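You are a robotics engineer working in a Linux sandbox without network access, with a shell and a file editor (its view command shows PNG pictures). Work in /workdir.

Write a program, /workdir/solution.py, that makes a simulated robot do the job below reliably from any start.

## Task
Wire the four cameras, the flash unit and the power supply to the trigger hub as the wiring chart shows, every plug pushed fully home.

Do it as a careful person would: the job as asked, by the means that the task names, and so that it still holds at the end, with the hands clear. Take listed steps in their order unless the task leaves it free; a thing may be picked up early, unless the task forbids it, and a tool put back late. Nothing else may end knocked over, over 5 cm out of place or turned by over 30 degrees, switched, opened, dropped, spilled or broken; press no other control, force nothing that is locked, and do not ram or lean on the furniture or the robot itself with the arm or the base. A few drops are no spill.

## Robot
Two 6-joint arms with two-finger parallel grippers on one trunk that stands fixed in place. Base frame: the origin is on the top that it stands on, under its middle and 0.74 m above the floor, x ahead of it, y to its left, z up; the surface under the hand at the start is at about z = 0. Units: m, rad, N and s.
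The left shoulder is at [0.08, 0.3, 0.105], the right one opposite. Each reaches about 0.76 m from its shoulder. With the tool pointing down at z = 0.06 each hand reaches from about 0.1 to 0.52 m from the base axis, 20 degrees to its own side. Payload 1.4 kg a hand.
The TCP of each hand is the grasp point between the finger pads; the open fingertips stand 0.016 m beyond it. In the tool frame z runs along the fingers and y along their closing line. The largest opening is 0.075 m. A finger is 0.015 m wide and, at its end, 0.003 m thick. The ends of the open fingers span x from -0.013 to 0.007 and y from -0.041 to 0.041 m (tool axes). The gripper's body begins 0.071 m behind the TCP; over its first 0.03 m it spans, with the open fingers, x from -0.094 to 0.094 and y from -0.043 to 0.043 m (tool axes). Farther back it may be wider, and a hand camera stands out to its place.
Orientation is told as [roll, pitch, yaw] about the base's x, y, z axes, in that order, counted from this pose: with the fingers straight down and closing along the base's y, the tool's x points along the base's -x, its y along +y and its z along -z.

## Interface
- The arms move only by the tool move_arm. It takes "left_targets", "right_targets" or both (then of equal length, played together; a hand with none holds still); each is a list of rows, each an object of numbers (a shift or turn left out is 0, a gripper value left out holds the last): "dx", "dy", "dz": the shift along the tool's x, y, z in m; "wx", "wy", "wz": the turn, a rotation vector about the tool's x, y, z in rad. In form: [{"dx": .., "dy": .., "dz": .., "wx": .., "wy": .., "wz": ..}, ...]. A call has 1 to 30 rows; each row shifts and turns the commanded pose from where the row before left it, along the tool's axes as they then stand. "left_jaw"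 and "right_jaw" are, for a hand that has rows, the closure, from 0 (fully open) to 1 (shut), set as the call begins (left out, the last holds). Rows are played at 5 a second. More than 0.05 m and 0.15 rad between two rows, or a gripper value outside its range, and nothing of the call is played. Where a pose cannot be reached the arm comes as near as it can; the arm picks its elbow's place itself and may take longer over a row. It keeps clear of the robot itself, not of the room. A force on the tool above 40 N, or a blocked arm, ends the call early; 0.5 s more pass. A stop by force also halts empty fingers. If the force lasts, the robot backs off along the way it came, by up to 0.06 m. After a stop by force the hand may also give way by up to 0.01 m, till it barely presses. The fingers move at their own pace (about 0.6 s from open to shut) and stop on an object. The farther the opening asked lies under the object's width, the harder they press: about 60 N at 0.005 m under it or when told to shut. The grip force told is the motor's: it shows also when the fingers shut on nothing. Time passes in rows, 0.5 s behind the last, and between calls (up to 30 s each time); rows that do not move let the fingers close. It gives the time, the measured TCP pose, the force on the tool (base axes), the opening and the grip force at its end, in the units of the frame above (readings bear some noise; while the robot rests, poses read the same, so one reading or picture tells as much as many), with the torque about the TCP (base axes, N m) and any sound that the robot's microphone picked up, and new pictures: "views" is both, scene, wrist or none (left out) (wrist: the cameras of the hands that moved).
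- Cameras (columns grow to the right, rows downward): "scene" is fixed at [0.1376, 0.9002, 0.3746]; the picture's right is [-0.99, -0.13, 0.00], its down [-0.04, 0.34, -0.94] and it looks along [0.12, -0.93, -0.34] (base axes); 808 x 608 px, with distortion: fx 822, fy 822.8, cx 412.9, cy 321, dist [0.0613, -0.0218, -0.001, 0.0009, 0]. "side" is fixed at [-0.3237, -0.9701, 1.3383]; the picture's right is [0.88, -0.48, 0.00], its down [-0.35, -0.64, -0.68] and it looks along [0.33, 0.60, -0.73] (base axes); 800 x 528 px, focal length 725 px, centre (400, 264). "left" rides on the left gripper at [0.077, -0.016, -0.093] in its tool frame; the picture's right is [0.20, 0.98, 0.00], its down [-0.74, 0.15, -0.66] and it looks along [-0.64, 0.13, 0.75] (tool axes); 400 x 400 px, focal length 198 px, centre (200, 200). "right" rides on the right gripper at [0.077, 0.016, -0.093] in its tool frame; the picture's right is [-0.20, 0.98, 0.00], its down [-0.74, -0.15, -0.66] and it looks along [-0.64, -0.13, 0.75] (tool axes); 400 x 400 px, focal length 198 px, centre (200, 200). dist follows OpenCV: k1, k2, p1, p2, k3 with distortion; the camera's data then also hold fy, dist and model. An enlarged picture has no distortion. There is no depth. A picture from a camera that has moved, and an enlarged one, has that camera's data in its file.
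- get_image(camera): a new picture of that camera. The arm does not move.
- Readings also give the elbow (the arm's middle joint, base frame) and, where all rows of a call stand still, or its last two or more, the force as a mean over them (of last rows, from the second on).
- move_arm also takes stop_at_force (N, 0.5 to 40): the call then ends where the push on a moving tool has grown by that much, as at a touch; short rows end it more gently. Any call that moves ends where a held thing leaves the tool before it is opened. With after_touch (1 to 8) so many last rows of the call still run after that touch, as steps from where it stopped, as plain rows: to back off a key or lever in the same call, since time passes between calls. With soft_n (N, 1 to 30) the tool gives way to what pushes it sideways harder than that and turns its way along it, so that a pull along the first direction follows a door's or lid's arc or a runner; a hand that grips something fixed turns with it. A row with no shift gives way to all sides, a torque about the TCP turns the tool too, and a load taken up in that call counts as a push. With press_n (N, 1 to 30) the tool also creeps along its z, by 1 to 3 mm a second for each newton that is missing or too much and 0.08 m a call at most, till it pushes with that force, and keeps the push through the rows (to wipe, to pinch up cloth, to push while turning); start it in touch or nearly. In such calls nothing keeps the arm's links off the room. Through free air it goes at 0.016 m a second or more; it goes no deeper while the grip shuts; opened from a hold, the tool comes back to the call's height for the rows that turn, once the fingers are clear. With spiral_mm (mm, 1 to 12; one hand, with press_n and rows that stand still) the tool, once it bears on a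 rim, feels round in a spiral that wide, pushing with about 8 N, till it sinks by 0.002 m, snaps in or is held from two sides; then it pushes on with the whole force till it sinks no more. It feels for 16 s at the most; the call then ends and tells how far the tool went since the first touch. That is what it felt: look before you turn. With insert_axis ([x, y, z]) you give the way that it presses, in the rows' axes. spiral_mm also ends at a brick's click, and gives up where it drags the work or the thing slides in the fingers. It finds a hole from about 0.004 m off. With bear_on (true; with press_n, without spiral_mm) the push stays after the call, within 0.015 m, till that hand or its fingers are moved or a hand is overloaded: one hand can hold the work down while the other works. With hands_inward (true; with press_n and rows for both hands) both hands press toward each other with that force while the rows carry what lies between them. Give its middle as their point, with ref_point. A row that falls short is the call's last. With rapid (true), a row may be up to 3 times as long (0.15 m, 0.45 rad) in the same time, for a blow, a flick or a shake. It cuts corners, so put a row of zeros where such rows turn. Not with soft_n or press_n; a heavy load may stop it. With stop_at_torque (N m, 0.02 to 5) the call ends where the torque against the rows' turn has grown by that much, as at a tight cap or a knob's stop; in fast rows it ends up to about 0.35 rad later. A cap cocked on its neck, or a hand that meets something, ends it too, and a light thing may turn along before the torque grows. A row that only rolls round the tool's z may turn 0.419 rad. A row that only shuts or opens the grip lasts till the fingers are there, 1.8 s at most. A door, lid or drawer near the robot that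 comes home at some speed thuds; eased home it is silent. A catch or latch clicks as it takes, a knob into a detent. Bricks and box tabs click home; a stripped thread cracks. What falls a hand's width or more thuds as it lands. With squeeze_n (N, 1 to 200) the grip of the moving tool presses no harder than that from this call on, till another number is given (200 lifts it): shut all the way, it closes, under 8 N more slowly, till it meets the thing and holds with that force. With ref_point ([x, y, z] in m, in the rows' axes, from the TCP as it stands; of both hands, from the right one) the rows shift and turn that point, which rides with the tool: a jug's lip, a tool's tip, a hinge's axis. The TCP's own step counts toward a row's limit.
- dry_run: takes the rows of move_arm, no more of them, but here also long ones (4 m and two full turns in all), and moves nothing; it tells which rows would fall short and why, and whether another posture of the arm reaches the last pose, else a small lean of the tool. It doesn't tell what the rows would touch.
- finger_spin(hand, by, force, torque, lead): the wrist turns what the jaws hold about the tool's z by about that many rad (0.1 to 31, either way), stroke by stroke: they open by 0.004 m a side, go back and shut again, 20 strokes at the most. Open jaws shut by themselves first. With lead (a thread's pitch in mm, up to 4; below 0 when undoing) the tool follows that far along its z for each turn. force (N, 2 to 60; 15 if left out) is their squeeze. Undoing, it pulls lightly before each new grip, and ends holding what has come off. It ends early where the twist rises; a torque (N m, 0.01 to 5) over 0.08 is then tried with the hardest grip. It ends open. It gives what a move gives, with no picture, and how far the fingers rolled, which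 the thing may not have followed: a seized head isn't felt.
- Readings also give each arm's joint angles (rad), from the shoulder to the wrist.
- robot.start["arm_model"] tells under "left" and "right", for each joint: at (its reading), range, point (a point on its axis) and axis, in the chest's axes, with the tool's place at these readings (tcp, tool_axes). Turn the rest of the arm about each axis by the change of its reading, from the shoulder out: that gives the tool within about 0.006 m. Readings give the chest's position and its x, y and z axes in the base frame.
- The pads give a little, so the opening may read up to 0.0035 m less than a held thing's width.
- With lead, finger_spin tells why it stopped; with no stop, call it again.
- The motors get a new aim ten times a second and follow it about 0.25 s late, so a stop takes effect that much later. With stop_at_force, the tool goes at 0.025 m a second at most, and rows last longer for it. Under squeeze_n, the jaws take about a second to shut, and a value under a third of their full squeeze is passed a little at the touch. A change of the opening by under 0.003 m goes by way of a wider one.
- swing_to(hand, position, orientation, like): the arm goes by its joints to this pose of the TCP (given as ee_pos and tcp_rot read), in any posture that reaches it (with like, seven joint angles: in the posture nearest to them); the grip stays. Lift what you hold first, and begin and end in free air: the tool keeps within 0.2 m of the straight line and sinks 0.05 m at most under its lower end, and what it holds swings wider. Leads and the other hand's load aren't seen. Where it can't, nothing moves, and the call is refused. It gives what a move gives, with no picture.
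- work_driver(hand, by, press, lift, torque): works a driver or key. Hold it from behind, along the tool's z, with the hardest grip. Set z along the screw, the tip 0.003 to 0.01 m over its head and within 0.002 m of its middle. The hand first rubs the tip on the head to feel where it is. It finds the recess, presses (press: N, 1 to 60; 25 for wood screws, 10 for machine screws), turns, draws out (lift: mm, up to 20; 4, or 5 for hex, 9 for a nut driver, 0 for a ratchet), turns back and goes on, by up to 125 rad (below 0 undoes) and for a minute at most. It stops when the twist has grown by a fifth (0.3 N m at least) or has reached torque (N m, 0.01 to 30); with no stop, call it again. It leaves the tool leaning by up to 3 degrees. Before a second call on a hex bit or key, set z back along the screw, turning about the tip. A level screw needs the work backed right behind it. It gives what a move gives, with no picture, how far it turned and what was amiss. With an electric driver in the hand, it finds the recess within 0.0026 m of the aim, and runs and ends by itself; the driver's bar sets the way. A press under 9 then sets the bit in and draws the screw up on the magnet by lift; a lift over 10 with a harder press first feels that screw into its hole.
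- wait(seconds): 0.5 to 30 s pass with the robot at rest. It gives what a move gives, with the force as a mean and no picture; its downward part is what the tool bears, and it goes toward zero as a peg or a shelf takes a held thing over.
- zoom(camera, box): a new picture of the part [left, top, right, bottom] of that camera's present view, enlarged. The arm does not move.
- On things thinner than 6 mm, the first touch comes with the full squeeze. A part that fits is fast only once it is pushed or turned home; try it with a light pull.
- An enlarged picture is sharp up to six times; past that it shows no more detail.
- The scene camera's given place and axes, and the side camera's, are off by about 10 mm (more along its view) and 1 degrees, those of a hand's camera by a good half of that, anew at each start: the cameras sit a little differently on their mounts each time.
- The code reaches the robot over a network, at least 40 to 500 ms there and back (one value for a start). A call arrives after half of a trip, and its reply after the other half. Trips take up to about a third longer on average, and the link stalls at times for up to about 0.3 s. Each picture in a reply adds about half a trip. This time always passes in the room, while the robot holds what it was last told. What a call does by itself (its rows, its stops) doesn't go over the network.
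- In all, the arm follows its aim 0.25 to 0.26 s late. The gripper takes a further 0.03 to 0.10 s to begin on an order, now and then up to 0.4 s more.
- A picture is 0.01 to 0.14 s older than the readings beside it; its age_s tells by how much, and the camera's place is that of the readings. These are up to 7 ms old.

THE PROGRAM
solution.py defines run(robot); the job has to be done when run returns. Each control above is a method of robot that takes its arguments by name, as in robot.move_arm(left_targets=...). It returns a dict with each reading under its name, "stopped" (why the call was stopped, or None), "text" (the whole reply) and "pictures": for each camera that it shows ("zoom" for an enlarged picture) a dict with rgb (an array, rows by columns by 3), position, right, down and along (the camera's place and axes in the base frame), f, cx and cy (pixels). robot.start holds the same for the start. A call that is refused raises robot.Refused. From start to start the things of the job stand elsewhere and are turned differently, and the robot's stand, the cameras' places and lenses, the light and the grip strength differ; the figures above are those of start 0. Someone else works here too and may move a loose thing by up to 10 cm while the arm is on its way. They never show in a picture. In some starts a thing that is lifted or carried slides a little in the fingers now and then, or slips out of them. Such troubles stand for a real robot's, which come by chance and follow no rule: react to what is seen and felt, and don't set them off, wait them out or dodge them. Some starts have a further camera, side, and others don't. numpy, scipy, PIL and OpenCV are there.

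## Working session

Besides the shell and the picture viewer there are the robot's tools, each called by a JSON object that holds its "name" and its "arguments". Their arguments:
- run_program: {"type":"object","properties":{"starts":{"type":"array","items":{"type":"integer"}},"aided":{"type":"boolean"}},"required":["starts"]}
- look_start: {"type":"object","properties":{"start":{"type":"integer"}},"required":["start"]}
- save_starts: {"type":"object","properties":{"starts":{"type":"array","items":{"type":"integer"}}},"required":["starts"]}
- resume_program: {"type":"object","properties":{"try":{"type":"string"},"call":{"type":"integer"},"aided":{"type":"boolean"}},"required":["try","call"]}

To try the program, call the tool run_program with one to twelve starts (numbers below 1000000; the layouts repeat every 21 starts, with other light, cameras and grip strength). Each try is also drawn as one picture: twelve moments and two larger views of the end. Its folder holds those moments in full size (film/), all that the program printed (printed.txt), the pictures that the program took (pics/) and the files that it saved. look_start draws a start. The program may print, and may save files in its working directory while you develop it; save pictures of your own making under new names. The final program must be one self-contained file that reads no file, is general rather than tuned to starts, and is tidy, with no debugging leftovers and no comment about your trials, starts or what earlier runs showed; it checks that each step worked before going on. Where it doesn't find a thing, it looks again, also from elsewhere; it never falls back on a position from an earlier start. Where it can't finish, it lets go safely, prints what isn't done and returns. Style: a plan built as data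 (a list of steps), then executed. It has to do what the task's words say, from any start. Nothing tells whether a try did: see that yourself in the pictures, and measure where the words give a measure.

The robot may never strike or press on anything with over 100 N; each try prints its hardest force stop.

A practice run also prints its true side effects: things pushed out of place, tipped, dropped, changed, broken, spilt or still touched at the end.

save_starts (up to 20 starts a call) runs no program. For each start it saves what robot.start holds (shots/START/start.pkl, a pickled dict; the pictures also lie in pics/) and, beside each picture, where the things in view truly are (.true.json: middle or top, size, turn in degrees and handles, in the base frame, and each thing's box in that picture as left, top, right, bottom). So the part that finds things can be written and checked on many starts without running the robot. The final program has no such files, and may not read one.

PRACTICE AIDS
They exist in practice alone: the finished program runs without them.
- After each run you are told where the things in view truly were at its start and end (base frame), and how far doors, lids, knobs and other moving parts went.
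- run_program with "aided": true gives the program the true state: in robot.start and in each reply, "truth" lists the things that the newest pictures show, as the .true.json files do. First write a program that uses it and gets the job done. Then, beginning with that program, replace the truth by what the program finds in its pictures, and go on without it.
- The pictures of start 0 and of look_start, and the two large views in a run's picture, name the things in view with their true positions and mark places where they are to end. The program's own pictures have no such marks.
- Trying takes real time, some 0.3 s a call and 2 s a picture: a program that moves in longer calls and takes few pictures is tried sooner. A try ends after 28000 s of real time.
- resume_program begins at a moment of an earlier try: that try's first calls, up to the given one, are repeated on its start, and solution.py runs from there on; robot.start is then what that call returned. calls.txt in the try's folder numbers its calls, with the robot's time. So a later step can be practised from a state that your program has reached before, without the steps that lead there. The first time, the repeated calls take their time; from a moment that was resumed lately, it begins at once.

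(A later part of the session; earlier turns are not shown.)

```bash
cd /workdir && cat > sm.sh <<'E'
#!/bin/bash
# sm.sh RUN [START]
for d in runs/$1_start${2:-*}; do echo "== $d"; grep -E "^order|^PLACE|HOME|TROUBLE|Error|Trouble|END|stopped|RELAY|NOT" $d/dbg.txt | cut -c1-${W:-150} | uniq -c | sed 's/^ *1 //' | awk '/HOME/{printf " -> %s\n",$NF; o=0; next} {if(o)printf "\n"; printf "%s",$0; o=1} END{print ""}'; done
E
for s in 1 3 9 18; do ./sm.sh 029 $s; done; cat maps.py; cat src/b_hand.py
```

```text
== runs/029_start1
order 15.03 [('the yellow camera', -26), ('the green camera', 95), ('the red camera', 210), ('the power supply', 241), ('the blue camera', -169), ('th
RELAY data [-130.  -168.8    5.5] -30 -> [-145.  -206.3    5.5] -34 right -0.5 0.026 0 ['the yellow camera']
PLACE data [-112.5  -90.     5.5] 5 -> camera 3 from the left right -0.5  -> 1
PLACE data [-88.8 -25.    5.5] 25 -> CAM 4 right -0.5  -> 1
RELAY data [-125.   138.7    5.5] -15 -> [-170.   201.2    5.5] 0 left -0.5 0.026 0 ['the green camera']
RELAY power [-55.  172.5   6. ] -5 -> [-70. 210.   6.] 0 left -0.5 0.026 0 ['the green camera']
PLACE data [-33.8  92.5   5.5] -25 -> camera 2 from the left left -0.5  -> 1
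PLACE data [-63.8  33.7   5.5] -30 -> CAM 2 left -0.5  -> 1
RELAY power [-51.3 241.2   6. ] -5 -> [-57.5 278.7   6. ] 0 left -0.5 0.026 0 ['the red camera']
RELAY power [-66.3 207.5   6. ] 10 -> [-82.5 295.    6. ] 0 left -0.5 0.026 0 ['the red camera']
      5 TROUBLE no hand can take the plug as it lies
PLACE data [-112.5  212.5    5.5] -10 -> camera 1 from the left left -0.5  -> 1
RELAY data [-170.  -141.3    5.5] -85 -> [ -82.5 -116.3    5.5] 0 left -0.5 0.026 0 []
TROUBLE the plug is no longer where it was seen
PLACE data [-62.5 221.2   5.5] 55 -> CAM 1 left -0.6 
TROUBLE the plug lies otherwise than it seemed
RELAY data [-60.6 232.9   7.4] 47 -> [-82.5 245.4   5.5] 34 left -0.5 0.05 0 []
RELAY data [-58.8 241.2   5.5] 30 -> [-95.  266.2   5.5] 34 left -0.5 0.05 0 []
RELAY data [-56.3 221.2   5.5] 5 -> [-70.  246.2   5.5] 0 left -0.5 0.05 0 []
PLACE data [-55.  228.7   5.5] 5 -> CAM 1 left -0.5  -> 1
RELAY power [-105.   231.2    6. ] 75 -> [-132.5  243.7    6. ] 34 left -0.5 0.026 0 []
RELAY power [-135.   242.5    6. ] 80 -> [-157.5  230.     6. ] 34 left -0.5 0.026 0 []
PLACE power [-157.5  238.7    6. ] 85 -> the supply's OUT left -0.5  -> 1
     15 TROUBLE no hand can take the plug as it lies
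NOT DONE 7
END 3289 cpu 303
== runs/029_start3
order 23.0 [('the blue camera', -129), ('the yellow camera', 29), ('the red camera', 199), ('the green camera', 72), ('the power supply', 412), ('the 
RELAY data [-22.5 -38.8   5.5] 0 -> [-57.5  36.2   5.5] 0 left -0.5 0.026 0 ['the blue camera']
PLACE data [ -66.3 -187.5    5.5] 25 -> camera 4 from the left right -0.5  -> 1
PLACE data [ -96.3 -127.5    5.5] 25 -> CAM 3 right -0.5  -> 1
PLACE data [-51.3  35.    5.5] -15 -> camera 3 from the left right -0.5 
TROUBLE the plug sits too deep in the fingers
PLACE data [-72.5  42.5   5.5] 35 -> camera 3 from the left right -0.5  -> 1
PLACE data [-33.8  42.5   5.5] 20 -> CAM 4 left -0.5  -> 1
RELAY data [-70.   73.7   5.5] -20 -> [-145.    36.2    5.5] -34 left -0.5 0.026 0 ['the red camera']
PLACE data [-55.  146.2   5.5] 35 -> CAM 1 left -0.5  -> 1
PLACE data [-93.8 198.7   5.5] 40 -> camera 1 from the left left -0.5  -> 1
RELAY data [-126.3   60.     5.5] -60 -> [-82.5 122.5   5.5] -32 left -0.5 0.026 0 []
RELAY data [-113.8   95.     5.5] -45 -> [-82.5 120.    5.5] -29 left -0.5 0.026 0 []
PLACE data [-96.3  87.5   5.5] -30 -> camera 2 from the left left -0.5 covered
TROUBLE the lead is caught
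PLACE data [-77.5 108.7   5.5] -25 -> camera 2 from the left left -0.5 
TROUBLE the lead is caught
RELAY data [-67.5 137.5   5.5] -15 -> [-57.5 162.5   5.5] 0 left -0.25 0.022 0 []
PLACE data [-56.3 150.    5.5] -5 -> camera 2 from the left left -0.5  -> 1
RELAY data [-143.8  -81.3    5.5] -70 -> [ -70.  -118.8    5.5] 0 left -0.5 0.026 0 []
     14 TROUBLE no hand can take the plug as it lies
NOT DONE 7
END 3132 cpu 199
== runs/029_start9
order 21.47 [('the yellow camera', 25), ('the green camera', 89), ('the red camera', 200), ('the power supply', 256), ('the blue camera', -163), ('the
RELAY data [ -57.5 -162.5    5.5] 10 -> [ -82.5 -212.5    5.5] 0 right -0.5 0.026 0 ['the yellow camera']
PLACE data [-55.  -42.5   5.5] -15 -> camera 3 from the left right -0.5  -> 1
PLACE data [-41.3  16.2   5.5] 30 -> CAM 4 right -0.5  -> 1
RELAY data [-145.   132.5    5.5] -10 -> [-182.5  182.5    5.5] 0 left -0.5 0.026 0 ['the green camera']
RELAY power [-28.8 190.    6. ] -10 -> [-57.5 227.5   6. ] 0 left -0.5 0.026 0 ['the green camera']
PLACE data [-65.   90.    5.5] -40 -> camera 2 from the left left -0.5  -> 1
PLACE data [-106.3   36.2    5.5] -40 -> CAM 2 right -0.5  -> 1
RELAY power [-18.8 256.2   6. ] -10 -> [-57.5 293.7   6. ] 0 left -0.5 0.026 0 ['the red camera']
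TROUBLE the left arm stopped: stopped in row 6 (left hand): the force on the tool passed its limit at 40 N (the readings are from after the stop); the
RELAY power [-57.5 222.5   6. ] 0 -> [-57.5 285.    6. ] 0 left -0.5 0.026 0 ['the red camera']
RELAY power [-25.  262.5   6. ] -30 -> [-57.5 312.5   6. ] -19 left -0.5 0.05 0 ['the red camera']
RELAY data [-138.8  100.     5.5] -20 -> [-82.5  87.5   5.5] -17 left -0.5 0.026 0 []
PLACE data [-126.3  200.     5.5] 0 -> camera 1 from the left left -0.5  -> 1
PLACE data [-85.   87.5   5.5] -25 -> CAM 1 left -0.5  -> 1
PLACE power [-61.3 281.2   6. ] -60 -> POWER left -0.5  -> 1
RELAY power [-87.5 245.    6. ] 85 -> [-120.   257.5    6. ] 34 left -0.25 0.022 0 []
RELAY power [-122.5  250.     6. ] 95 -> [-145.   237.5    6. ] 34 left 0 0.02 0 []
RELAY power [-140.   228.7    6. ] 95 -> [-170.   228.7    6. ] 34 right -0.5 0.026 0 []
RELAY power [-176.3  220.     6. ] 105 -> [-157.5  245.     6. ] 34 left 0 0.008 3 []
RELAY power [-147.5  243.7    6. ] 90 -> [-170.   231.2    6. ] 34 left -0.25 0.022 0 []
RELAY power [-146.3  237.5    6. ] 85 -> [-170.  225.    6.] 34 left -0.25 0.022 0 []
RELAY power [-141.3  228.7    6. ] 80 -> [-170.   228.7    6. ] 34 left 0 0.02 0 []
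RELAY power [-162.5  232.5    6. ] 90 -> [-182.5  257.5    6. ] 34 left 0 0.02 0 []
RELAY power [-176.3  245.     6. ] 95 -> [-207.5  245.     6. ] 34 left 0 0.02 0 []
RELAY power [-205.  230.    6.] 95 -> [-182.5  242.5    6. ] 34 right -0.5 0.026 0 []
RELAY power [-188.8  231.2    6. ] 85 -> [-220.   231.2    6. ] 34 right -0.5 0.026 0 []
RELAY power [-231.3  211.2    6. ] 110 -> [-207.5  223.7    6. ] 34 right -0.5 0.026 0 []
RELAY power [-211.3  216.2    6. ] 95 -> [-207.5  241.2    6. ] 34 left 0 0.008 3 []
RELAY power [-215.  250.    6.] 95 -> [-195.  275.    6.] 34 left 0 0.02 0 []
RELAY power [-205.   257.5    6. ] 95 -> [-182.5  270.     6. ] 34 left 0 0.02 0 []
NOT DONE 7
END 3462 cpu 175
== runs/029_start18
order 13.97 [('the blue camera', -144), ('the yellow camera', -29), ('the flash unit', -309), ('the red camera', 202), ('the green camera', 154), ('th
RELAY data [-101.3  -28.8    5.5] 35 -> [-132.5    8.7    5.5] 34 left -0.5 0.026 0 ['the blue camera']
PLACE data [ -52.5 -210.     5.5] 10 -> camera 4 from the left right -0.5  -> 1
PLACE data [ -67.5 -142.5    5.5] 10 -> CAM 3 right -0.5  -> 1
PLACE data [-67.5 -85.    5.5] 35 -> camera 3 from the left right -0.5  -> 1
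PLACE data [-131.3    8.7    5.5] 60 -> CAM 4 right -0.5  -> 1
RELAY sync [ -32.5 -308.8    6. ] 30 -> [ -70.  -308.8    6. ] 34 right -0.5 0.05 0 []
TROUBLE the fingers did not get hold of the plug alone
RELAY sync [ -33.8 -308.8    6. ] 30 -> [ -70.  -308.8    6. ] 34 right -0.5 0.05 0 []
TROUBLE the fingers did not get hold of the plug alone
RELAY sync [ -35.  -307.5    6. ] 30 -> [ -70.  -307.5    6. ] 34 right -0.5 0.05 0 []
TROUBLE the fingers did not get hold of the plug alone
RELAY sync [ -35.  -306.3    6. ] 30 -> [ -70.  -306.3    6. ] 34 right -0.5 0.05 0 []
RELAY sync [ -65.  -302.5    6. ] 35 -> [ -57.5 -327.5    6. ] 25 right -0.5 0.05 0 []
TROUBLE the fingers did not get hold of the plug alone
PLACE sync [ -63.8 -305.     6. ] 35 -> FLASH right -0.5  -> 1
     15 TROUBLE no hand can take the plug as it lies
NOT DONE 5
END 2032 cpu 157
from dev import *
from u8 import draw
run=sys.argv[1]; K=kept(run); T=[i for i,e in enumerate(K) if e[0]=='table']
sel=[int(a) for a in sys.argv[2:]] or T
out=[]
for i in sel[:16]:
    e=K[i]; M=TableMap(e[1],*TABLE_AREA); im=np.ascontiguousarray(draw(M,e[3])[55:300,130:800]); cv2.putText(im,str(i),(4,14),0,.5,(0,255,255)); out.append(cv2.resize(im,None,fx=.75,fy=.75,interpolation=cv2.INTER_AREA))
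print(T); mont(out,'v/a.png',3)
# ---------------------------------------------------------------- moving a hand

ROW_KEYS = ("dx", "dy", "dz", "wx", "wy", "wz")
FULL_OPENING = 0.075
JOINT_STIFFNESS = np.array([80.0, 80.0, 80.0, 10.0, 10.0, 10.0])  # N m / rad
SHIVERS = np.array(list(itertools.product((1, -1), repeat=6))) * (0.013, 0.027, 0.025, 0.025, 0.023, 0.014)
FADING = np.linspace(1, 0.25, 12)
SNAG = 6.5 * MM  # more than a free arm misses its aim by


class Hand:
    """One arm, commanded in true poses."""

    def __init__(self, robot, name):
        self.robot, self.name = robot, name
        self.side = 1 if name == "left" else -1
        self.chain = Chain(robot.start, name)
        self.read(robot.start)
        self.aim = self.angles
        self.snapped = False

    def read(self, reply):
        reading = tool_pose(reply[self.name + "_ee_pos"], reply[self.name + "_tcp_rot"])
        rough = np.array(reply[self.name + "_joint angles"])[self.chain.moving]
        self.angles = self.chain.solve(reading, rough)
        self.force = np.array(reply[self.name + "_wrist_force"])
        self.opening = reply[self.name + "_grip_width"]

    @property
    def pose(self):
        return self.chain.true_pose(self.angles)

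    def angles_at(self, goal):
        return self.chain.true_angles(goal, self.angles)

    def route(self, goals, step=0.035, angles=None):
        """Joint angles along straight lines through the goals, or None if they are out of reach."""
        angles = self.aim if angles is None else angles
        here, way = self.chain.true_pose(angles), []
        for goal in goals:
            change = difference(goal, here)
            count = int(max(np.linalg.norm(change[:3]) / step, np.linalg.norm(change[3:]) / 0.12)) + 1
            for part in np.arange(1, count + 1) / count:
                pose = frame(here[:3, 3] + part * change[:3], turn(part * change[3:]) @ here[:3, :3])
                angles = self.chain.true_angles(pose, angles)
                missed = np.abs(difference(pose, self.chain.true_pose(angles))).max() > 3e-4
                if missed or self.chain.margin(angles) < 0.02:
                    return None
                way.append(angles)
            here = goal
        return way

    def rows(self, way):
        poses = self.chain.forward(np.array([self.aim, *way]))[0]
        steps = [inverse(a) @ b for a, b in zip(poses, poses[1:])]
        return [dict(zip(ROW_KEYS, map(float, [*step[:3, 3], *turn_vector(step)]))) for step in steps]

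    def can_reach(self, goals):
        way = self.route(goals, step=0.06)
        if way is None:
            return False
        way = way[::-(len(way) // 30 + 1)][::-1]
        reply = self.robot.dry_run(**{self.name + "_targets": self.rows(way)})
        return "fall short" not in reply["text"]

    def play(self, way, opening=None):
        """Send joint angles as rows."""
        options = {} if opening is None else {self.name + "_jaw": 1 - opening / FULL_OPENING}
        for first in range(0, len(way), 30):
            part = way[first:first + 30]
            reply = self.robot.move_arm(**{self.name + "_targets": self.rows(part)}, **options)
            self.read(reply)
            self.snapped |= "snap" in reply["text"]
            self.aim = part[-1]
            if reply["stopped"] or "out of reach" in reply["text"]:
                self.aim = self.angles
                raise Trouble(f"the {self.name} arm stopped: {reply['stopped'] or 'out of reach'}")

    def plan(self, goals, step=0.035):
        way = self.route(goals, step)
        if way is None:
            raise Trouble(f"a pose is out of the {self.name} arm's reach")
        return way

    def move(self, *goals, step=0.035, opening=None):
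        self.play(self.plan(goals, step), opening)

    def shiver(self, way, point=np.zeros(3), fading=FADING):
        """The way with a shiver of the joints, which frees them from friction and fades at its end.

        The joints swing so that a given point of the tool stays nearly still.
        """
        moves = SHIVERS @ self.chain.torques(way[-1], np.eye(3), point).T
        swing = SHIVERS[np.linalg.norm(moves, axis=1).argmin()]
        centres = list(way[:-1]) + [way[-1]] * len(fading)
        sizes = np.r_[np.full(len(way) - 1, fading[0]), fading]
        return [centre + swing * size * (-1) ** i for i, (centre, size) in enumerate(zip(centres, sizes))] + way[-1:]

    def settle(self, *goals, step=0.035, opening=None, laden=False):
        """Move through the goals and come to rest at the last one, in free air.

        What the arm then misses its aim by is made up for in the moves that follow,
        unless it is so much that the thing in the hand must be caught somewhere.
        """
        for _ in range(3):
            way = self.plan(goals, step)
            self.play(way + self.shiver(way[-1:]), opening)
            off = np.linalg.norm(self.chain.true_pose(self.aim)[:3, 3] - self.pose[:3, 3])
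            if off > 0.003: say('      lag', round(off * 1000, 1), laden, self.force)  #DBG
            if laden and off > SNAG:
                raise Trouble("the lead is caught")
            self.aim = self.aim + np.clip(off / 0.003, 0.35, 0.9) * (self.angles - self.aim)
            if off < SNAG:
                break
            goals = goals[-1:]

    def ramp(self, aim, hold=2):
        count = int(np.abs(aim - self.aim).max() / 0.05) + 1
        self.play(list(np.linspace(self.aim, aim, count + 1)[1:]) + [aim] * hold)

    def grip(self, opening):
        self.play([self.aim] * 7, opening)

    def lean(self, force, point):
        """The change of aim with which the soft joints put a force on a point of the tool."""
        force = self.chain.base[:3, :3].T @ force
        return self.chain.torques(self.angles + self.chain.errors[:6], force, point) / JOINT_STIFFNESS

    def view(self, box=None):
        """A picture of the hand's camera, or an enlarged part of it."""
        if box is None:
            picture = self.robot.get_image(camera=self.name)["pictures"][self.name]
        else:
            picture = self.robot.zoom(camera=self.name, box=[int(v) for v in box])["pictures"]["zoom"]
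        return View(picture, self.chain, self.angles)

    def close_up(self, point, half):
        """An enlarged picture of a point's surroundings."""
        lens = self.robot.start["pictures"][self.name]
        local = apply(inverse(self.pose @ self.chain.mount), point)
        middle = np.round(local[:2] / local[2] * lens["f"] + (lens["cx"], lens["cy"]))
        middle = np.clip(middle, half, len(lens["rgb"]) - half)
        return self.view([*(middle - half), *(middle + half)])
```

```bash
cd /workdir && rm -f v/a.png; python maps.py 029_start9; for s in 11 7 16 0 2 12 13 5; do ./sm.sh 029 $s; done
```

```text
[1, 4, 12, 20, 23, 26, 34, 42, 44, 47, 52, 55, 63, 71, 79, 82, 85, 88, 92, 95, 98, 101, 104, 107, 110, 113, 116, 121, 124]
== runs/029_start11
order 15.7 [('the yellow camera', -20), ('the green camera', 91), ('the red camera', 229), ('the power supply', 340), ('the blue camera', -175), ('the
RELAY data [ -37.5 -175.     5.5] -10 -> [ -70.  -212.5    5.5] 0 right -0.5 0.026 0 ['the yellow camera']
PLACE data [-68.8 -82.5   5.5] -20 -> camera 3 from the left right -0.5  -> 1
PLACE data [-42.5 -23.8   5.5] 25 -> CAM 4 right -0.5  -> 1
RELAY data [-87.5 161.2   5.5] -5 -> [-107.5  211.2    5.5] 0 left -0.5 0.026 0 ['the green camera']
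PLACE data [-113.8   91.2    5.5] 5 -> camera 2 from the left left -0.5  -> 1
PLACE data [-103.8  208.7    5.5] 10 -> CAM 2 left -0.5  -> 1
PLACE data [-75.  220.    5.5] 45 -> camera 1 from the left left -0.5  -> 1
RELAY data [-80.   18.7   5.5] -55 -> [-70.   81.2   5.5] -34 left -0.5 0.026 0 []
PLACE data [-70.   72.5   5.5] -35 -> CAM 1 left -0.5  -> 1
PLACE power [-128.8  258.7    6. ] -10 -> POWER left -0.5  -> 1
PLACE power [-132.5  312.5    6. ] 70 -> the supply's OUT left -0.5  -> 1
PLACE data [ -48.8 -241.3    5.5] 0 -> camera 4 from the left right -0.5  -> 1
PLACE data [ -48.8 -203.8    5.5] -10 -> CAM 3 right -0.6 
TROUBLE the lead is caught
PLACE data [ -55.  -215.     5.5] 5 -> CAM 3 right -0.6 
TROUBLE the lead is caught
PLACE data [ -61.3 -228.8    5.5] 10 -> CAM 3 right -0.5 
TROUBLE the fingers do not hold the plug by its sides
RELAY data [ -41.3 -210.     5.5] 30 -> [ -70.  -247.5    5.5] 23 right -0.5 0.062 0 []
TROUBLE the right arm stopped: out of reach
      3 TROUBLE clearing a pose is out of the right arm's reach
TROUBLE a pose is out of the right arm's reach
      3 TROUBLE clearing a pose is out of the right arm's reach
TROUBLE a pose is out of the right arm's reach
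      3 TROUBLE clearing a pose is out of the right arm's reach
TROUBLE a pose is out of the right arm's reach
      3 TROUBLE clearing a pose is out of the right arm's reach
TROUBLE a pose is out of the right arm's reach
      3 TROUBLE clearing a pose is out of the right arm's reach
TROUBLE a pose is out of the right arm's reach
      3 TROUBLE clearing a pose is out of the right arm's reach
TROUBLE a pose is out of the right arm's reach
      3 TROUBLE clearing a pose is out of the right arm's reach
TROUBLE a pose is out of the right arm's reach
      3 TROUBLE clearing a pose is out of the right arm's reach
TROUBLE a pose is out of the right arm's reach
      3 TROUBLE clearing a pose is out of the right arm's reach
TROUBLE a pose is out of the right arm's reach
      3 TROUBLE clearing a pose is out of the right arm's reach
TROUBLE a pose is out of the right arm's reach
      3 TROUBLE clearing a pose is out of the right arm's reach
NOT DONE 9
END 2830 cpu 122
== runs/029_start7
order 17.43 [('the yellow camera', -141), ('the flash unit', -208), ('the blue camera', 69), ('the red camera', 215), ('the green camera', 85), ('the 
PLACE data [-136.3 -141.3    5.5] 15 -> CAM 4 right -0.5  -> 1
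PLACE data [-23.8  68.7   5.5] -15 -> camera 3 from the left right -0.5  -> 1
RELAY data [-83.8 -77.5   5.5] -20 -> [ -70.  -102.5    5.5] 0 right -0.5 0.026 0 ['the flash unit']
RELAY data [-108.8 -191.3    5.5] -35 -> [ -70.  -228.8    5.5] -34 right -0.5 0.026 0 ['the flash unit']
RELAY data [ -75.  -142.5    5.5] -55 -> [ -70.  -105.     5.5] 0 right -0.5 0.026 0 ['the flash unit']
RELAY data [ -76.3 -111.3    5.5] -15 -> [-82.5 -11.3   5.5] 0 right -0.25 0.022 0 ['the flash unit']
PLACE sync [ -43.8 -273.8    6. ] 0 -> the flash's SYNC right -0.6 
TROUBLE the lead is caught
PLACE sync [ -53.8 -303.8    6. ] -10 -> the flash's SYNC right -0.6  -> 1
PLACE sync [ -46.3 -201.3    6. ] 0 -> FLASH right -0.5  -> 1
RELAY data [-83.8 -61.3   5.5] 5 -> [-107.5  -36.3    5.5] 16 right -0.5 0.026 0 []
RELAY data [-103.8  -45.     5.5] 15 -> [-145.   -45.     5.5] 19 right -0.5 0.026 0 []
PLACE data [-130.   -40.     5.5] 35 -> CAM 3 right -0.5  -> 1
RELAY data [ -56.3 -178.8    5.5] -55 -> [-220.  -141.3    5.5] -34 right -0.5 0.05 0 []
PLACE data [-198.8 -187.5    5.5] 115 -> camera 4 from the left right -0.5 
TROUBLE a pose is out of the right arm's reach
PLACE data [-201.3 -186.3    5.5] 115 -> camera 4 from the left right -0.5 
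TROUBLE a pose is out of the right arm's reach
PLACE data [-201.3 -186.3    5.5] 115 -> camera 4 from the left right -0.5 
TROUBLE a pose is out of the right arm's reach
RELAY data [-198.8 -183.8    5.5] 110 -> [-207.5 -221.3    5.5] 34 right 0 0.02 0 []
TROUBLE the plug lies otherwise than it seemed
PLACE data [-198.3 -189.6   13.3] -60 -> camera 4 from the left right -0.5 
TROUBLE the fingers do not hold the plug by its sides
RELAY data [-240.  -201.3    5.5] -105 -> [-207.5 -201.3    5.5] -34 left -0.5 0.062 0 []
TROUBLE the plug lies otherwise than it seemed
PLACE data [-236.3 -217.5    6.3] 78 -> camera 4 from the left right -0.6 
TROUBLE the plug is no longer where it was seen
TROUBLE no hand can take the plug as it lies
RELAY data [-240.  -200.     5.5] -105 -> [-207.5 -175.     5.5] -34 right 0 0.008 3 []
TROUBLE the plug lies otherwise than it seemed
PLACE data [-227.6 -218.2   12.1] -72 -> camera 4 from the left right -0.5 
TROUBLE the plug lies otherwise than it seemed
TROUBLE no hand can take the plug as it lies
RELAY data [-237.5 -208.8    5.5] -100 -> [-207.5 -196.3    5.5] -34 left -0.5 0.062 0 []
      3 TROUBLE clearing a pose is out of the left arm's reach
TROUBLE a pose is out of the left arm's reach
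      3 TROUBLE clearing a pose is out of the left arm's reach
TROUBLE a pose is out of the left arm's reach
      3 TROUBLE clearing a pose is out of the left arm's reach
NOT DONE 5
END 2885 cpu 202
== runs/029_start16
order 20.71 [('the yellow camera', -11), ('the red camera', 227), ('the green camera', 94), ('the power supply', 387), ('the blue camera', -176), ('th
RELAY data [ -33.8 -176.3    5.5] -25 -> [ -70.  -213.8    5.5] 0 right -0.5 0.026 0 ['the yellow camera']
PLACE data [-100.   -78.8    5.5] -5 -> camera 3 from the left right -0.5  -> 1
PLACE data [-88.8 -15.    5.5] 40 -> CAM 4 left -0.5  -> 1
RELAY data [-47.5  93.7   5.5] -15 -> [-57.5 118.7   5.5] -6 left -0.5 0.026 0 ['the red camera']
PLACE data [-57.5 161.2   5.5] -15 -> CAM 1 left -0.5  -> 1
PLACE data [-37.5 221.2   5.5] 30 -> camera 1 from the left left -0.5  -> 1
PLACE data [-55.  113.7   5.5] -5 -> camera 2 from the left left -0.5  -> 1
PLACE data [-62.5  28.7   5.5] -25 -> CAM 2 left -0.6  -> 1
PLACE power [-18.8 331.2   6. ] -35 -> POWER left -0.5  -> 1
RELAY power [-21.3 320.    6. ] 45 -> [-57.5 320.    6. ] 34 left -0.5 0.05 0 []
TROUBLE the fingers did not get hold of the plug alone
RELAY power [-21.3 318.7   6. ] 50 -> [-57.5 318.7   6. ] 34 left -0.5 0.05 0 []
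PLACE power [-57.5 313.7   6. ] 50 -> the supply's OUT left -0.5  -> 1
PLACE data [ -66.3 -238.8    5.5] 0 -> camera 4 from the left right -0.5  -> 1
PLACE data [ -47.5 -205.     5.5] -15 -> CAM 3 right -0.6 
TROUBLE the lead is caught
PLACE data [ -77.5 -225.     5.5] 10 -> CAM 3 right -0.5  -> 1
PLACE sync [ -48.8 -308.8    6. ] -10 -> FLASH right -0.5  -> 1
PLACE sync [ -67.5 -336.3    6. ] -60 -> the flash's SYNC right -0.6  -> 1
TROUBLE the plug has come out of camera 3 from the left
      7 TROUBLE no hand can take the plug as it lies
NOT DONE 11
END 3162 cpu 170
== runs/029_start0
order 20.13 [('the yellow camera', -5), ('the green camera', 79), ('the red camera', 194), ('the power supply', 379), ('the blue camera', -165), ('the
RELAY data [ -88.8 -165.     5.5] 15 -> [-107.5 -215.     5.5] 0 right -0.5 0.026 0 ['the yellow camera']
PLACE data [-78.8 -65.    5.5] -25 -> camera 3 from the left right -0.5  -> 1
PLACE data [-37.5  -7.5   5.5] 0 -> CAM 4 right -0.5  -> 2
RELAY data [-182.5  135.     5.5] -30 -> [-207.5  172.5    5.5] -22 left 0 0.02 0 ['the green camera']
PLACE data [-103.8   77.5    5.5] -5 -> camera 2 from the left left -0.5  -> 1
RELAY data [-142.5  -85.     5.5] -80 -> [ -82.5 -110.     5.5] 0 left -0.5 0.026 0 []
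RELAY data [ -83.8 -110.     5.5] -55 -> [ -57.5 -122.5    5.5] -34 right -0.5 0.026 0 []
PLACE data [ -75.  -113.8    5.5] -60 -> CAM 2 right -0.5  -> 1
PLACE data [-148.8  193.7    5.5] -30 -> camera 1 from the left left -0.5  -> 1
RELAY data [-183.8  128.7    5.5] -75 -> [-220.   128.7    5.5] -34 left -0.25 0.022 0 []
PLACE data [-226.3  121.2    5.5] -90 -> CAM 1 left -0.5  -> 1
PLACE power [-77.5 316.2   6. ] 20 -> POWER left -0.5  -> 1
PLACE power [-105.   343.7    6. ] 75 -> the supply's OUT left -0.5  -> 1
PLACE data [ -71.3 -230.     5.5] 15 -> camera 4 from the left right -0.5  -> 1
RELAY data [ -60.  -181.3    5.5] 5 -> [ -70.  -118.8    5.5] 0 right -0.5 0.026 0 []
RELAY data [ -75.  -131.3    5.5] 25 -> [ -70.  -106.3    5.5] 0 right -0.5 0.026 0 []
PLACE data [ -92.5 -106.3    5.5] 35 -> CAM 3 right -0.5  -> 1
PLACE sync [ -85.  -316.3    6. ] 5 -> FLASH right -0.5  -> 1
PLACE sync [ -82.5 -341.3    6. ] -60 -> the flash's SYNC right -0.6 
TROUBLE the lead is caught
PLACE sync [-116.3 -352.5    6. ] -75 -> the flash's SYNC right -0.6  -> 2
NOT DONE 12
END 4071 cpu 170
== runs/029_start2
order 19.33 [('the green camera', 90), ('the yellow camera', -168), ('the blue camera', -39), ('the flash unit', -345), ('the red camera', 237), ('the
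RELAY data [-92.5 170.    5.5] 10 -> [-107.5  207.5    5.5] 0 left -0.5 0.026 0 ['the green camera']
PLACE data [-86.3  90.    5.5] 25 -> camera 2 from the left left -0.5  -> 1
PLACE data [-53.8  35.    5.5] -25 -> CAM 2 left -0.5  -> 1
PLACE data [-133.8 -167.5    5.5] 15 -> CAM 4 right -0.5  -> 1
PLACE data [-100.  -223.8    5.5] -45 -> camera 3 from the left right -0.5  -> 1
PLACE data [-102.5  -40.     5.5] 10 -> CAM 3 left -0.5 
TROUBLE the lead is caught
PLACE data [-147.5  -21.3    5.5] 20 -> CAM 3 left -0.5  -> 1
PLACE data [ -81.3 -101.3    5.5] -10 -> camera 4 from the left right -0.5  -> 1
PLACE sync [ -71.3 -345.     6. ] 40 -> FLASH right -0.5  -> 1
PLACE sync [ -51.3 -332.5    6. ] -55 -> the flash's SYNC right -0.6  -> 1
PLACE data [-103.8  236.2    5.5] 5 -> camera 1 from the left left -0.5  -> 1
RELAY data [-51.3 183.7   5.5] 5 -> [-57.5 108.7   5.5] 0 left -0.5 0.05 0 []
TROUBLE the fingers did not get hold of the plug alone
RELAY data [-52.5 185.    5.5] 0 -> [-57.5 110.    5.5] 0 left -0.5 0.05 0 []
PLACE data [-50.  108.7   5.5] -25 -> CAM 1 left -0.5  -> 1
PLACE power [-78.8 291.2   6. ] -25 -> POWER left -0.5  -> 1
PLACE power [-57.5 327.5   6. ] 55 -> the supply's OUT left -0.5  -> 1
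NOT DONE 12
END 3569 cpu 144
== runs/029_start12
order 16.02 [('the green camera', 84), ('the yellow camera', -163), ('the blue camera', -35), ('the flash unit', -274), ('the red camera', 229), ('the
RELAY data [-121.3  170.     5.5] 15 -> [-145.   195.     5.5] 27 left -0.5 0.026 0 ['the green camera']
PLACE data [-92.5  87.5   5.5] -15 -> camera 2 from the left left -0.5  -> 1
PLACE data [-101.3   18.7    5.5] -35 -> CAM 2 left -0.5  -> 2
PLACE data [-130.  -162.5    5.5] 5 -> CAM 4 right -0.5  -> 1
PLACE data [-111.3 -222.5    5.5] -50 -> camera 3 from the left right -0.5  -> 1
PLACE data [-72.5 -35.    5.5] 10 -> CAM 3 left -0.5  -> 1
PLACE data [ -63.8 -101.3    5.5] 0 -> camera 4 from the left right -0.5  -> 1
PLACE sync [-135.  -272.5    6. ] -10 -> FLASH right -0.5  -> 1
PLACE sync [-138.8 -318.8    6. ] -70 -> the flash's SYNC right -0.6 
TROUBLE the lead is caught
PLACE sync [-111.3 -321.3    6. ] -55 -> the flash's SYNC right -0.6  -> 6
RELAY data [-108.8  158.7    5.5] 30 -> [-82.5  96.2   5.5] 3 left -0.5 0.026 0 []
PLACE data [-85.  102.5   5.5] 5 -> CAM 1 left -0.5  -> 1
PLACE data [-138.8  227.5    5.5] 65 -> camera 1 from the left left -0.5  -> 1
PLACE power [-55.  323.7   6. ] -35 -> POWER left -0.5  -> 1
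PLACE power [-38.8 325.    6. ] 50 -> the supply's OUT left -0.5  -> 1
END 4089 cpu 146
== runs/029_start13
order 16.7 [('the yellow camera', -25), ('the green camera', 129), ('the power supply', 255), ('the red camera', 194), ('the blue camera', -159), ('th
RELAY data [-131.3 -158.8    5.5] 35 -> [-157.5 -208.8    5.5] 25 right -0.5 0.026 0 ['the yellow camera']
PLACE data [-82.5 -87.5   5.5] -25 -> camera 3 from the left right -0.5  -> 1
PLACE data [-52.5 -31.3   5.5] 25 -> CAM 4 left -0.5  -> 1
RELAY data [-172.5  130.     5.5] -25 -> [-207.5  167.5    5.5] -17 left -0.25 0.022 0 ['the green camera']
RELAY power [-33.8 192.5   6. ] 25 -> [-57.5 217.5   6. ] 0 left -0.5 0.026 0 ['the green camera']
PLACE data [-91.3  75.    5.5] -35 -> CAM 2 left -0.5  -> 1
PLACE data [-47.5 125.    5.5] 10 -> camera 2 from the left left -0.5  -> 1
RELAY data [-146.3  195.     5.5] -20 -> [-220.   207.5    5.5] 0 left -0.25 0.022 0 ['the power supply']
PLACE power [-63.8 257.5   6. ] 0 -> the supply's OUT left -0.5  -> 1
PLACE power [-53.8 215.    6. ] -5 -> POWER left -0.5  -> 1
RELAY data [-220.   202.5    5.5] -10 -> [-220.   240.     5.5] 0 left 0 0.02 0 []
RELAY data [-212.5  166.2    5.5] -5 -> [-220.   191.2    5.5] 0 left -0.25 0.022 0 []
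      2 TROUBLE no hand can take the plug as it lies
RELAY data [-217.5  188.7    5.5] 5 -> [-220.   163.7    5.5] 0 left -0.25 0.022 0 []
RELAY data [-217.5  233.7    5.5] 0 -> [-220.   208.7    5.5] 0 left 0 0.02 0 []
PLACE data [-220.   160.     5.5] 0 -> CAM 1 left -0.5  -> 1
PLACE data [-191.3  218.7    5.5] 80 -> camera 1 from the left left -0.5  -> 1
PLACE data [-100.  -216.3    5.5] 35 -> camera 4 from the left right -0.5  -> 1
RELAY data [-110.  -136.3    5.5] 40 -> [ -70.  -111.3    5.5] 0 right -0.5 0.026 0 []
PLACE data [ -67.5 -110.     5.5] 30 -> CAM 3 right -0.5  -> 1
PLACE sync [ -46.3 -313.8    6. ] -10 -> FLASH right -0.5  -> 1
PLACE sync [ -70.  -336.3    6. ] -60 -> the flash's SYNC right -0.6  -> 2
NOT DONE 12
END 4129 cpu 200
== runs/029_start5
order 11.49 [('the yellow camera', -46), ('the red camera', 197), ('the green camera', 102), ('the power supply', 279), ('the blue camera', -161), ('t
RELAY data [ -26.3 -161.3    5.5] 0 -> [ -57.5 -223.8    5.5] 0 right -0.5 0.026 0 ['the yellow camera']
PLACE data [-121.3 -100.     5.5] -35 -> camera 3 from the left right -0.5  -> 1
PLACE data [-71.3 -51.3   5.5] 25 -> CAM 4 right -0.5  -> 1
RELAY power [-125.   208.7    6. ] 0 -> [-157.5  258.7    6. ] 0 left -0.25 0.022 0 ['the red camera']
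PLACE data [-42.5 130.    5.5] -15 -> CAM 1 left -0.5  -> 1
PLACE data [-25.  192.5   5.5] 15 -> camera 1 from the left left -0.5  -> 1
PLACE data [-77.5 101.2   5.5] -5 -> camera 2 from the left left -0.5 
TROUBLE laid flat
PLACE data [-76.3 113.7   5.5] 0 -> camera 2 from the left left -0.5  -> 1
PLACE data [-143.8   -2.5    5.5] -60 -> CAM 2 left -0.5  -> 1
PLACE power [-125.   277.5    6. ] -5 -> the supply's OUT left -0.5  -> 1
RELAY power [-122.5  220.     6. ] -45 -> [-120.   257.5    6. ] 0 left -0.5 0.026 0 []
RELAY power [-108.8  240.     6. ] -40 -> [-95. 265.   6.] 0 left -0.5 0.026 0 []
PLACE power [-87.5 253.7   6. ] -15 -> POWER left -0.5  -> 1
PLACE data [ -52.5 -225.     5.5] -25 -> CAM 3 right -0.5  -> 1
PLACE data [ -45.  -231.3    5.5] -40 -> camera 4 from the left right -0.5  -> 1
PLACE sync [ -77.5 -286.3    6. ] -15 -> FLASH right -0.5  -> 1
PLACE sync [ -96.3 -335.     6. ] -65 -> the flash's SYNC right -0.6  -> 1
END 3378 cpu 143
```

View /workdir/v/a.png

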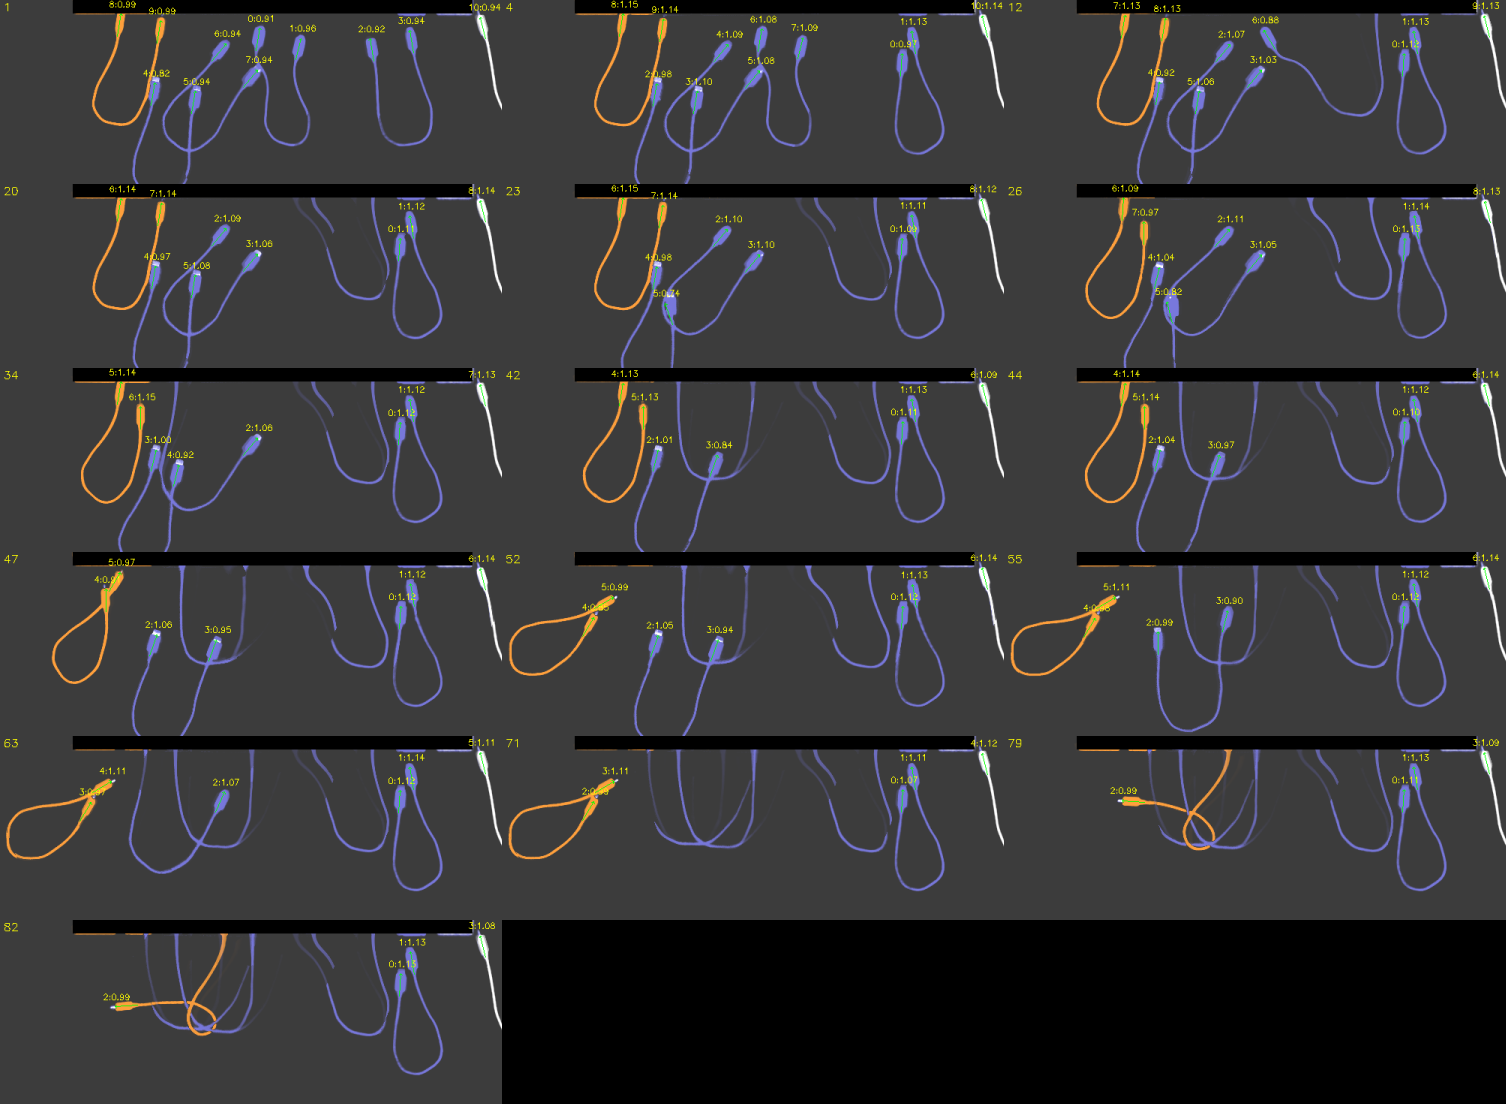

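```bash
cd /workdir && rm -f v/a.png; python maps.py 029_start16; cp v/a.png v/b.png; python maps.py 029_start11; grep -n "CABLE_LENGTH\|RELIEF\|^BODY" src/*.py | head -5
```

```text
[1, 4, 12, 20, 23, 31, 39, 47, 55, 63, 66, 69, 77, 85, 92, 100, 108, 131, 132, 133, 134, 135, 136, 137]
[1, 4, 12, 20, 23, 31, 39, 47, 51, 59, 67, 75, 83, 90, 95, 99]
src/d_row.py:14:BODY, RELIEF = 28 * MM, 9 * MM
src/e_table.py:4:CABLE_LENGTH = 0.34
src/e_table.py:20:        return apply(self.pose, -(BODY + RELIEF) * AHEAD)
src/e_table.py:134:        for length in np.arange(step, CABLE_LENGTH + 0.05, step):
src/e_table.py:145:                arrivals[k] = min(arrivals[k], (costs + ending).min() + ((length - CABLE_LENGTH) / 0.015) ** 2)
```

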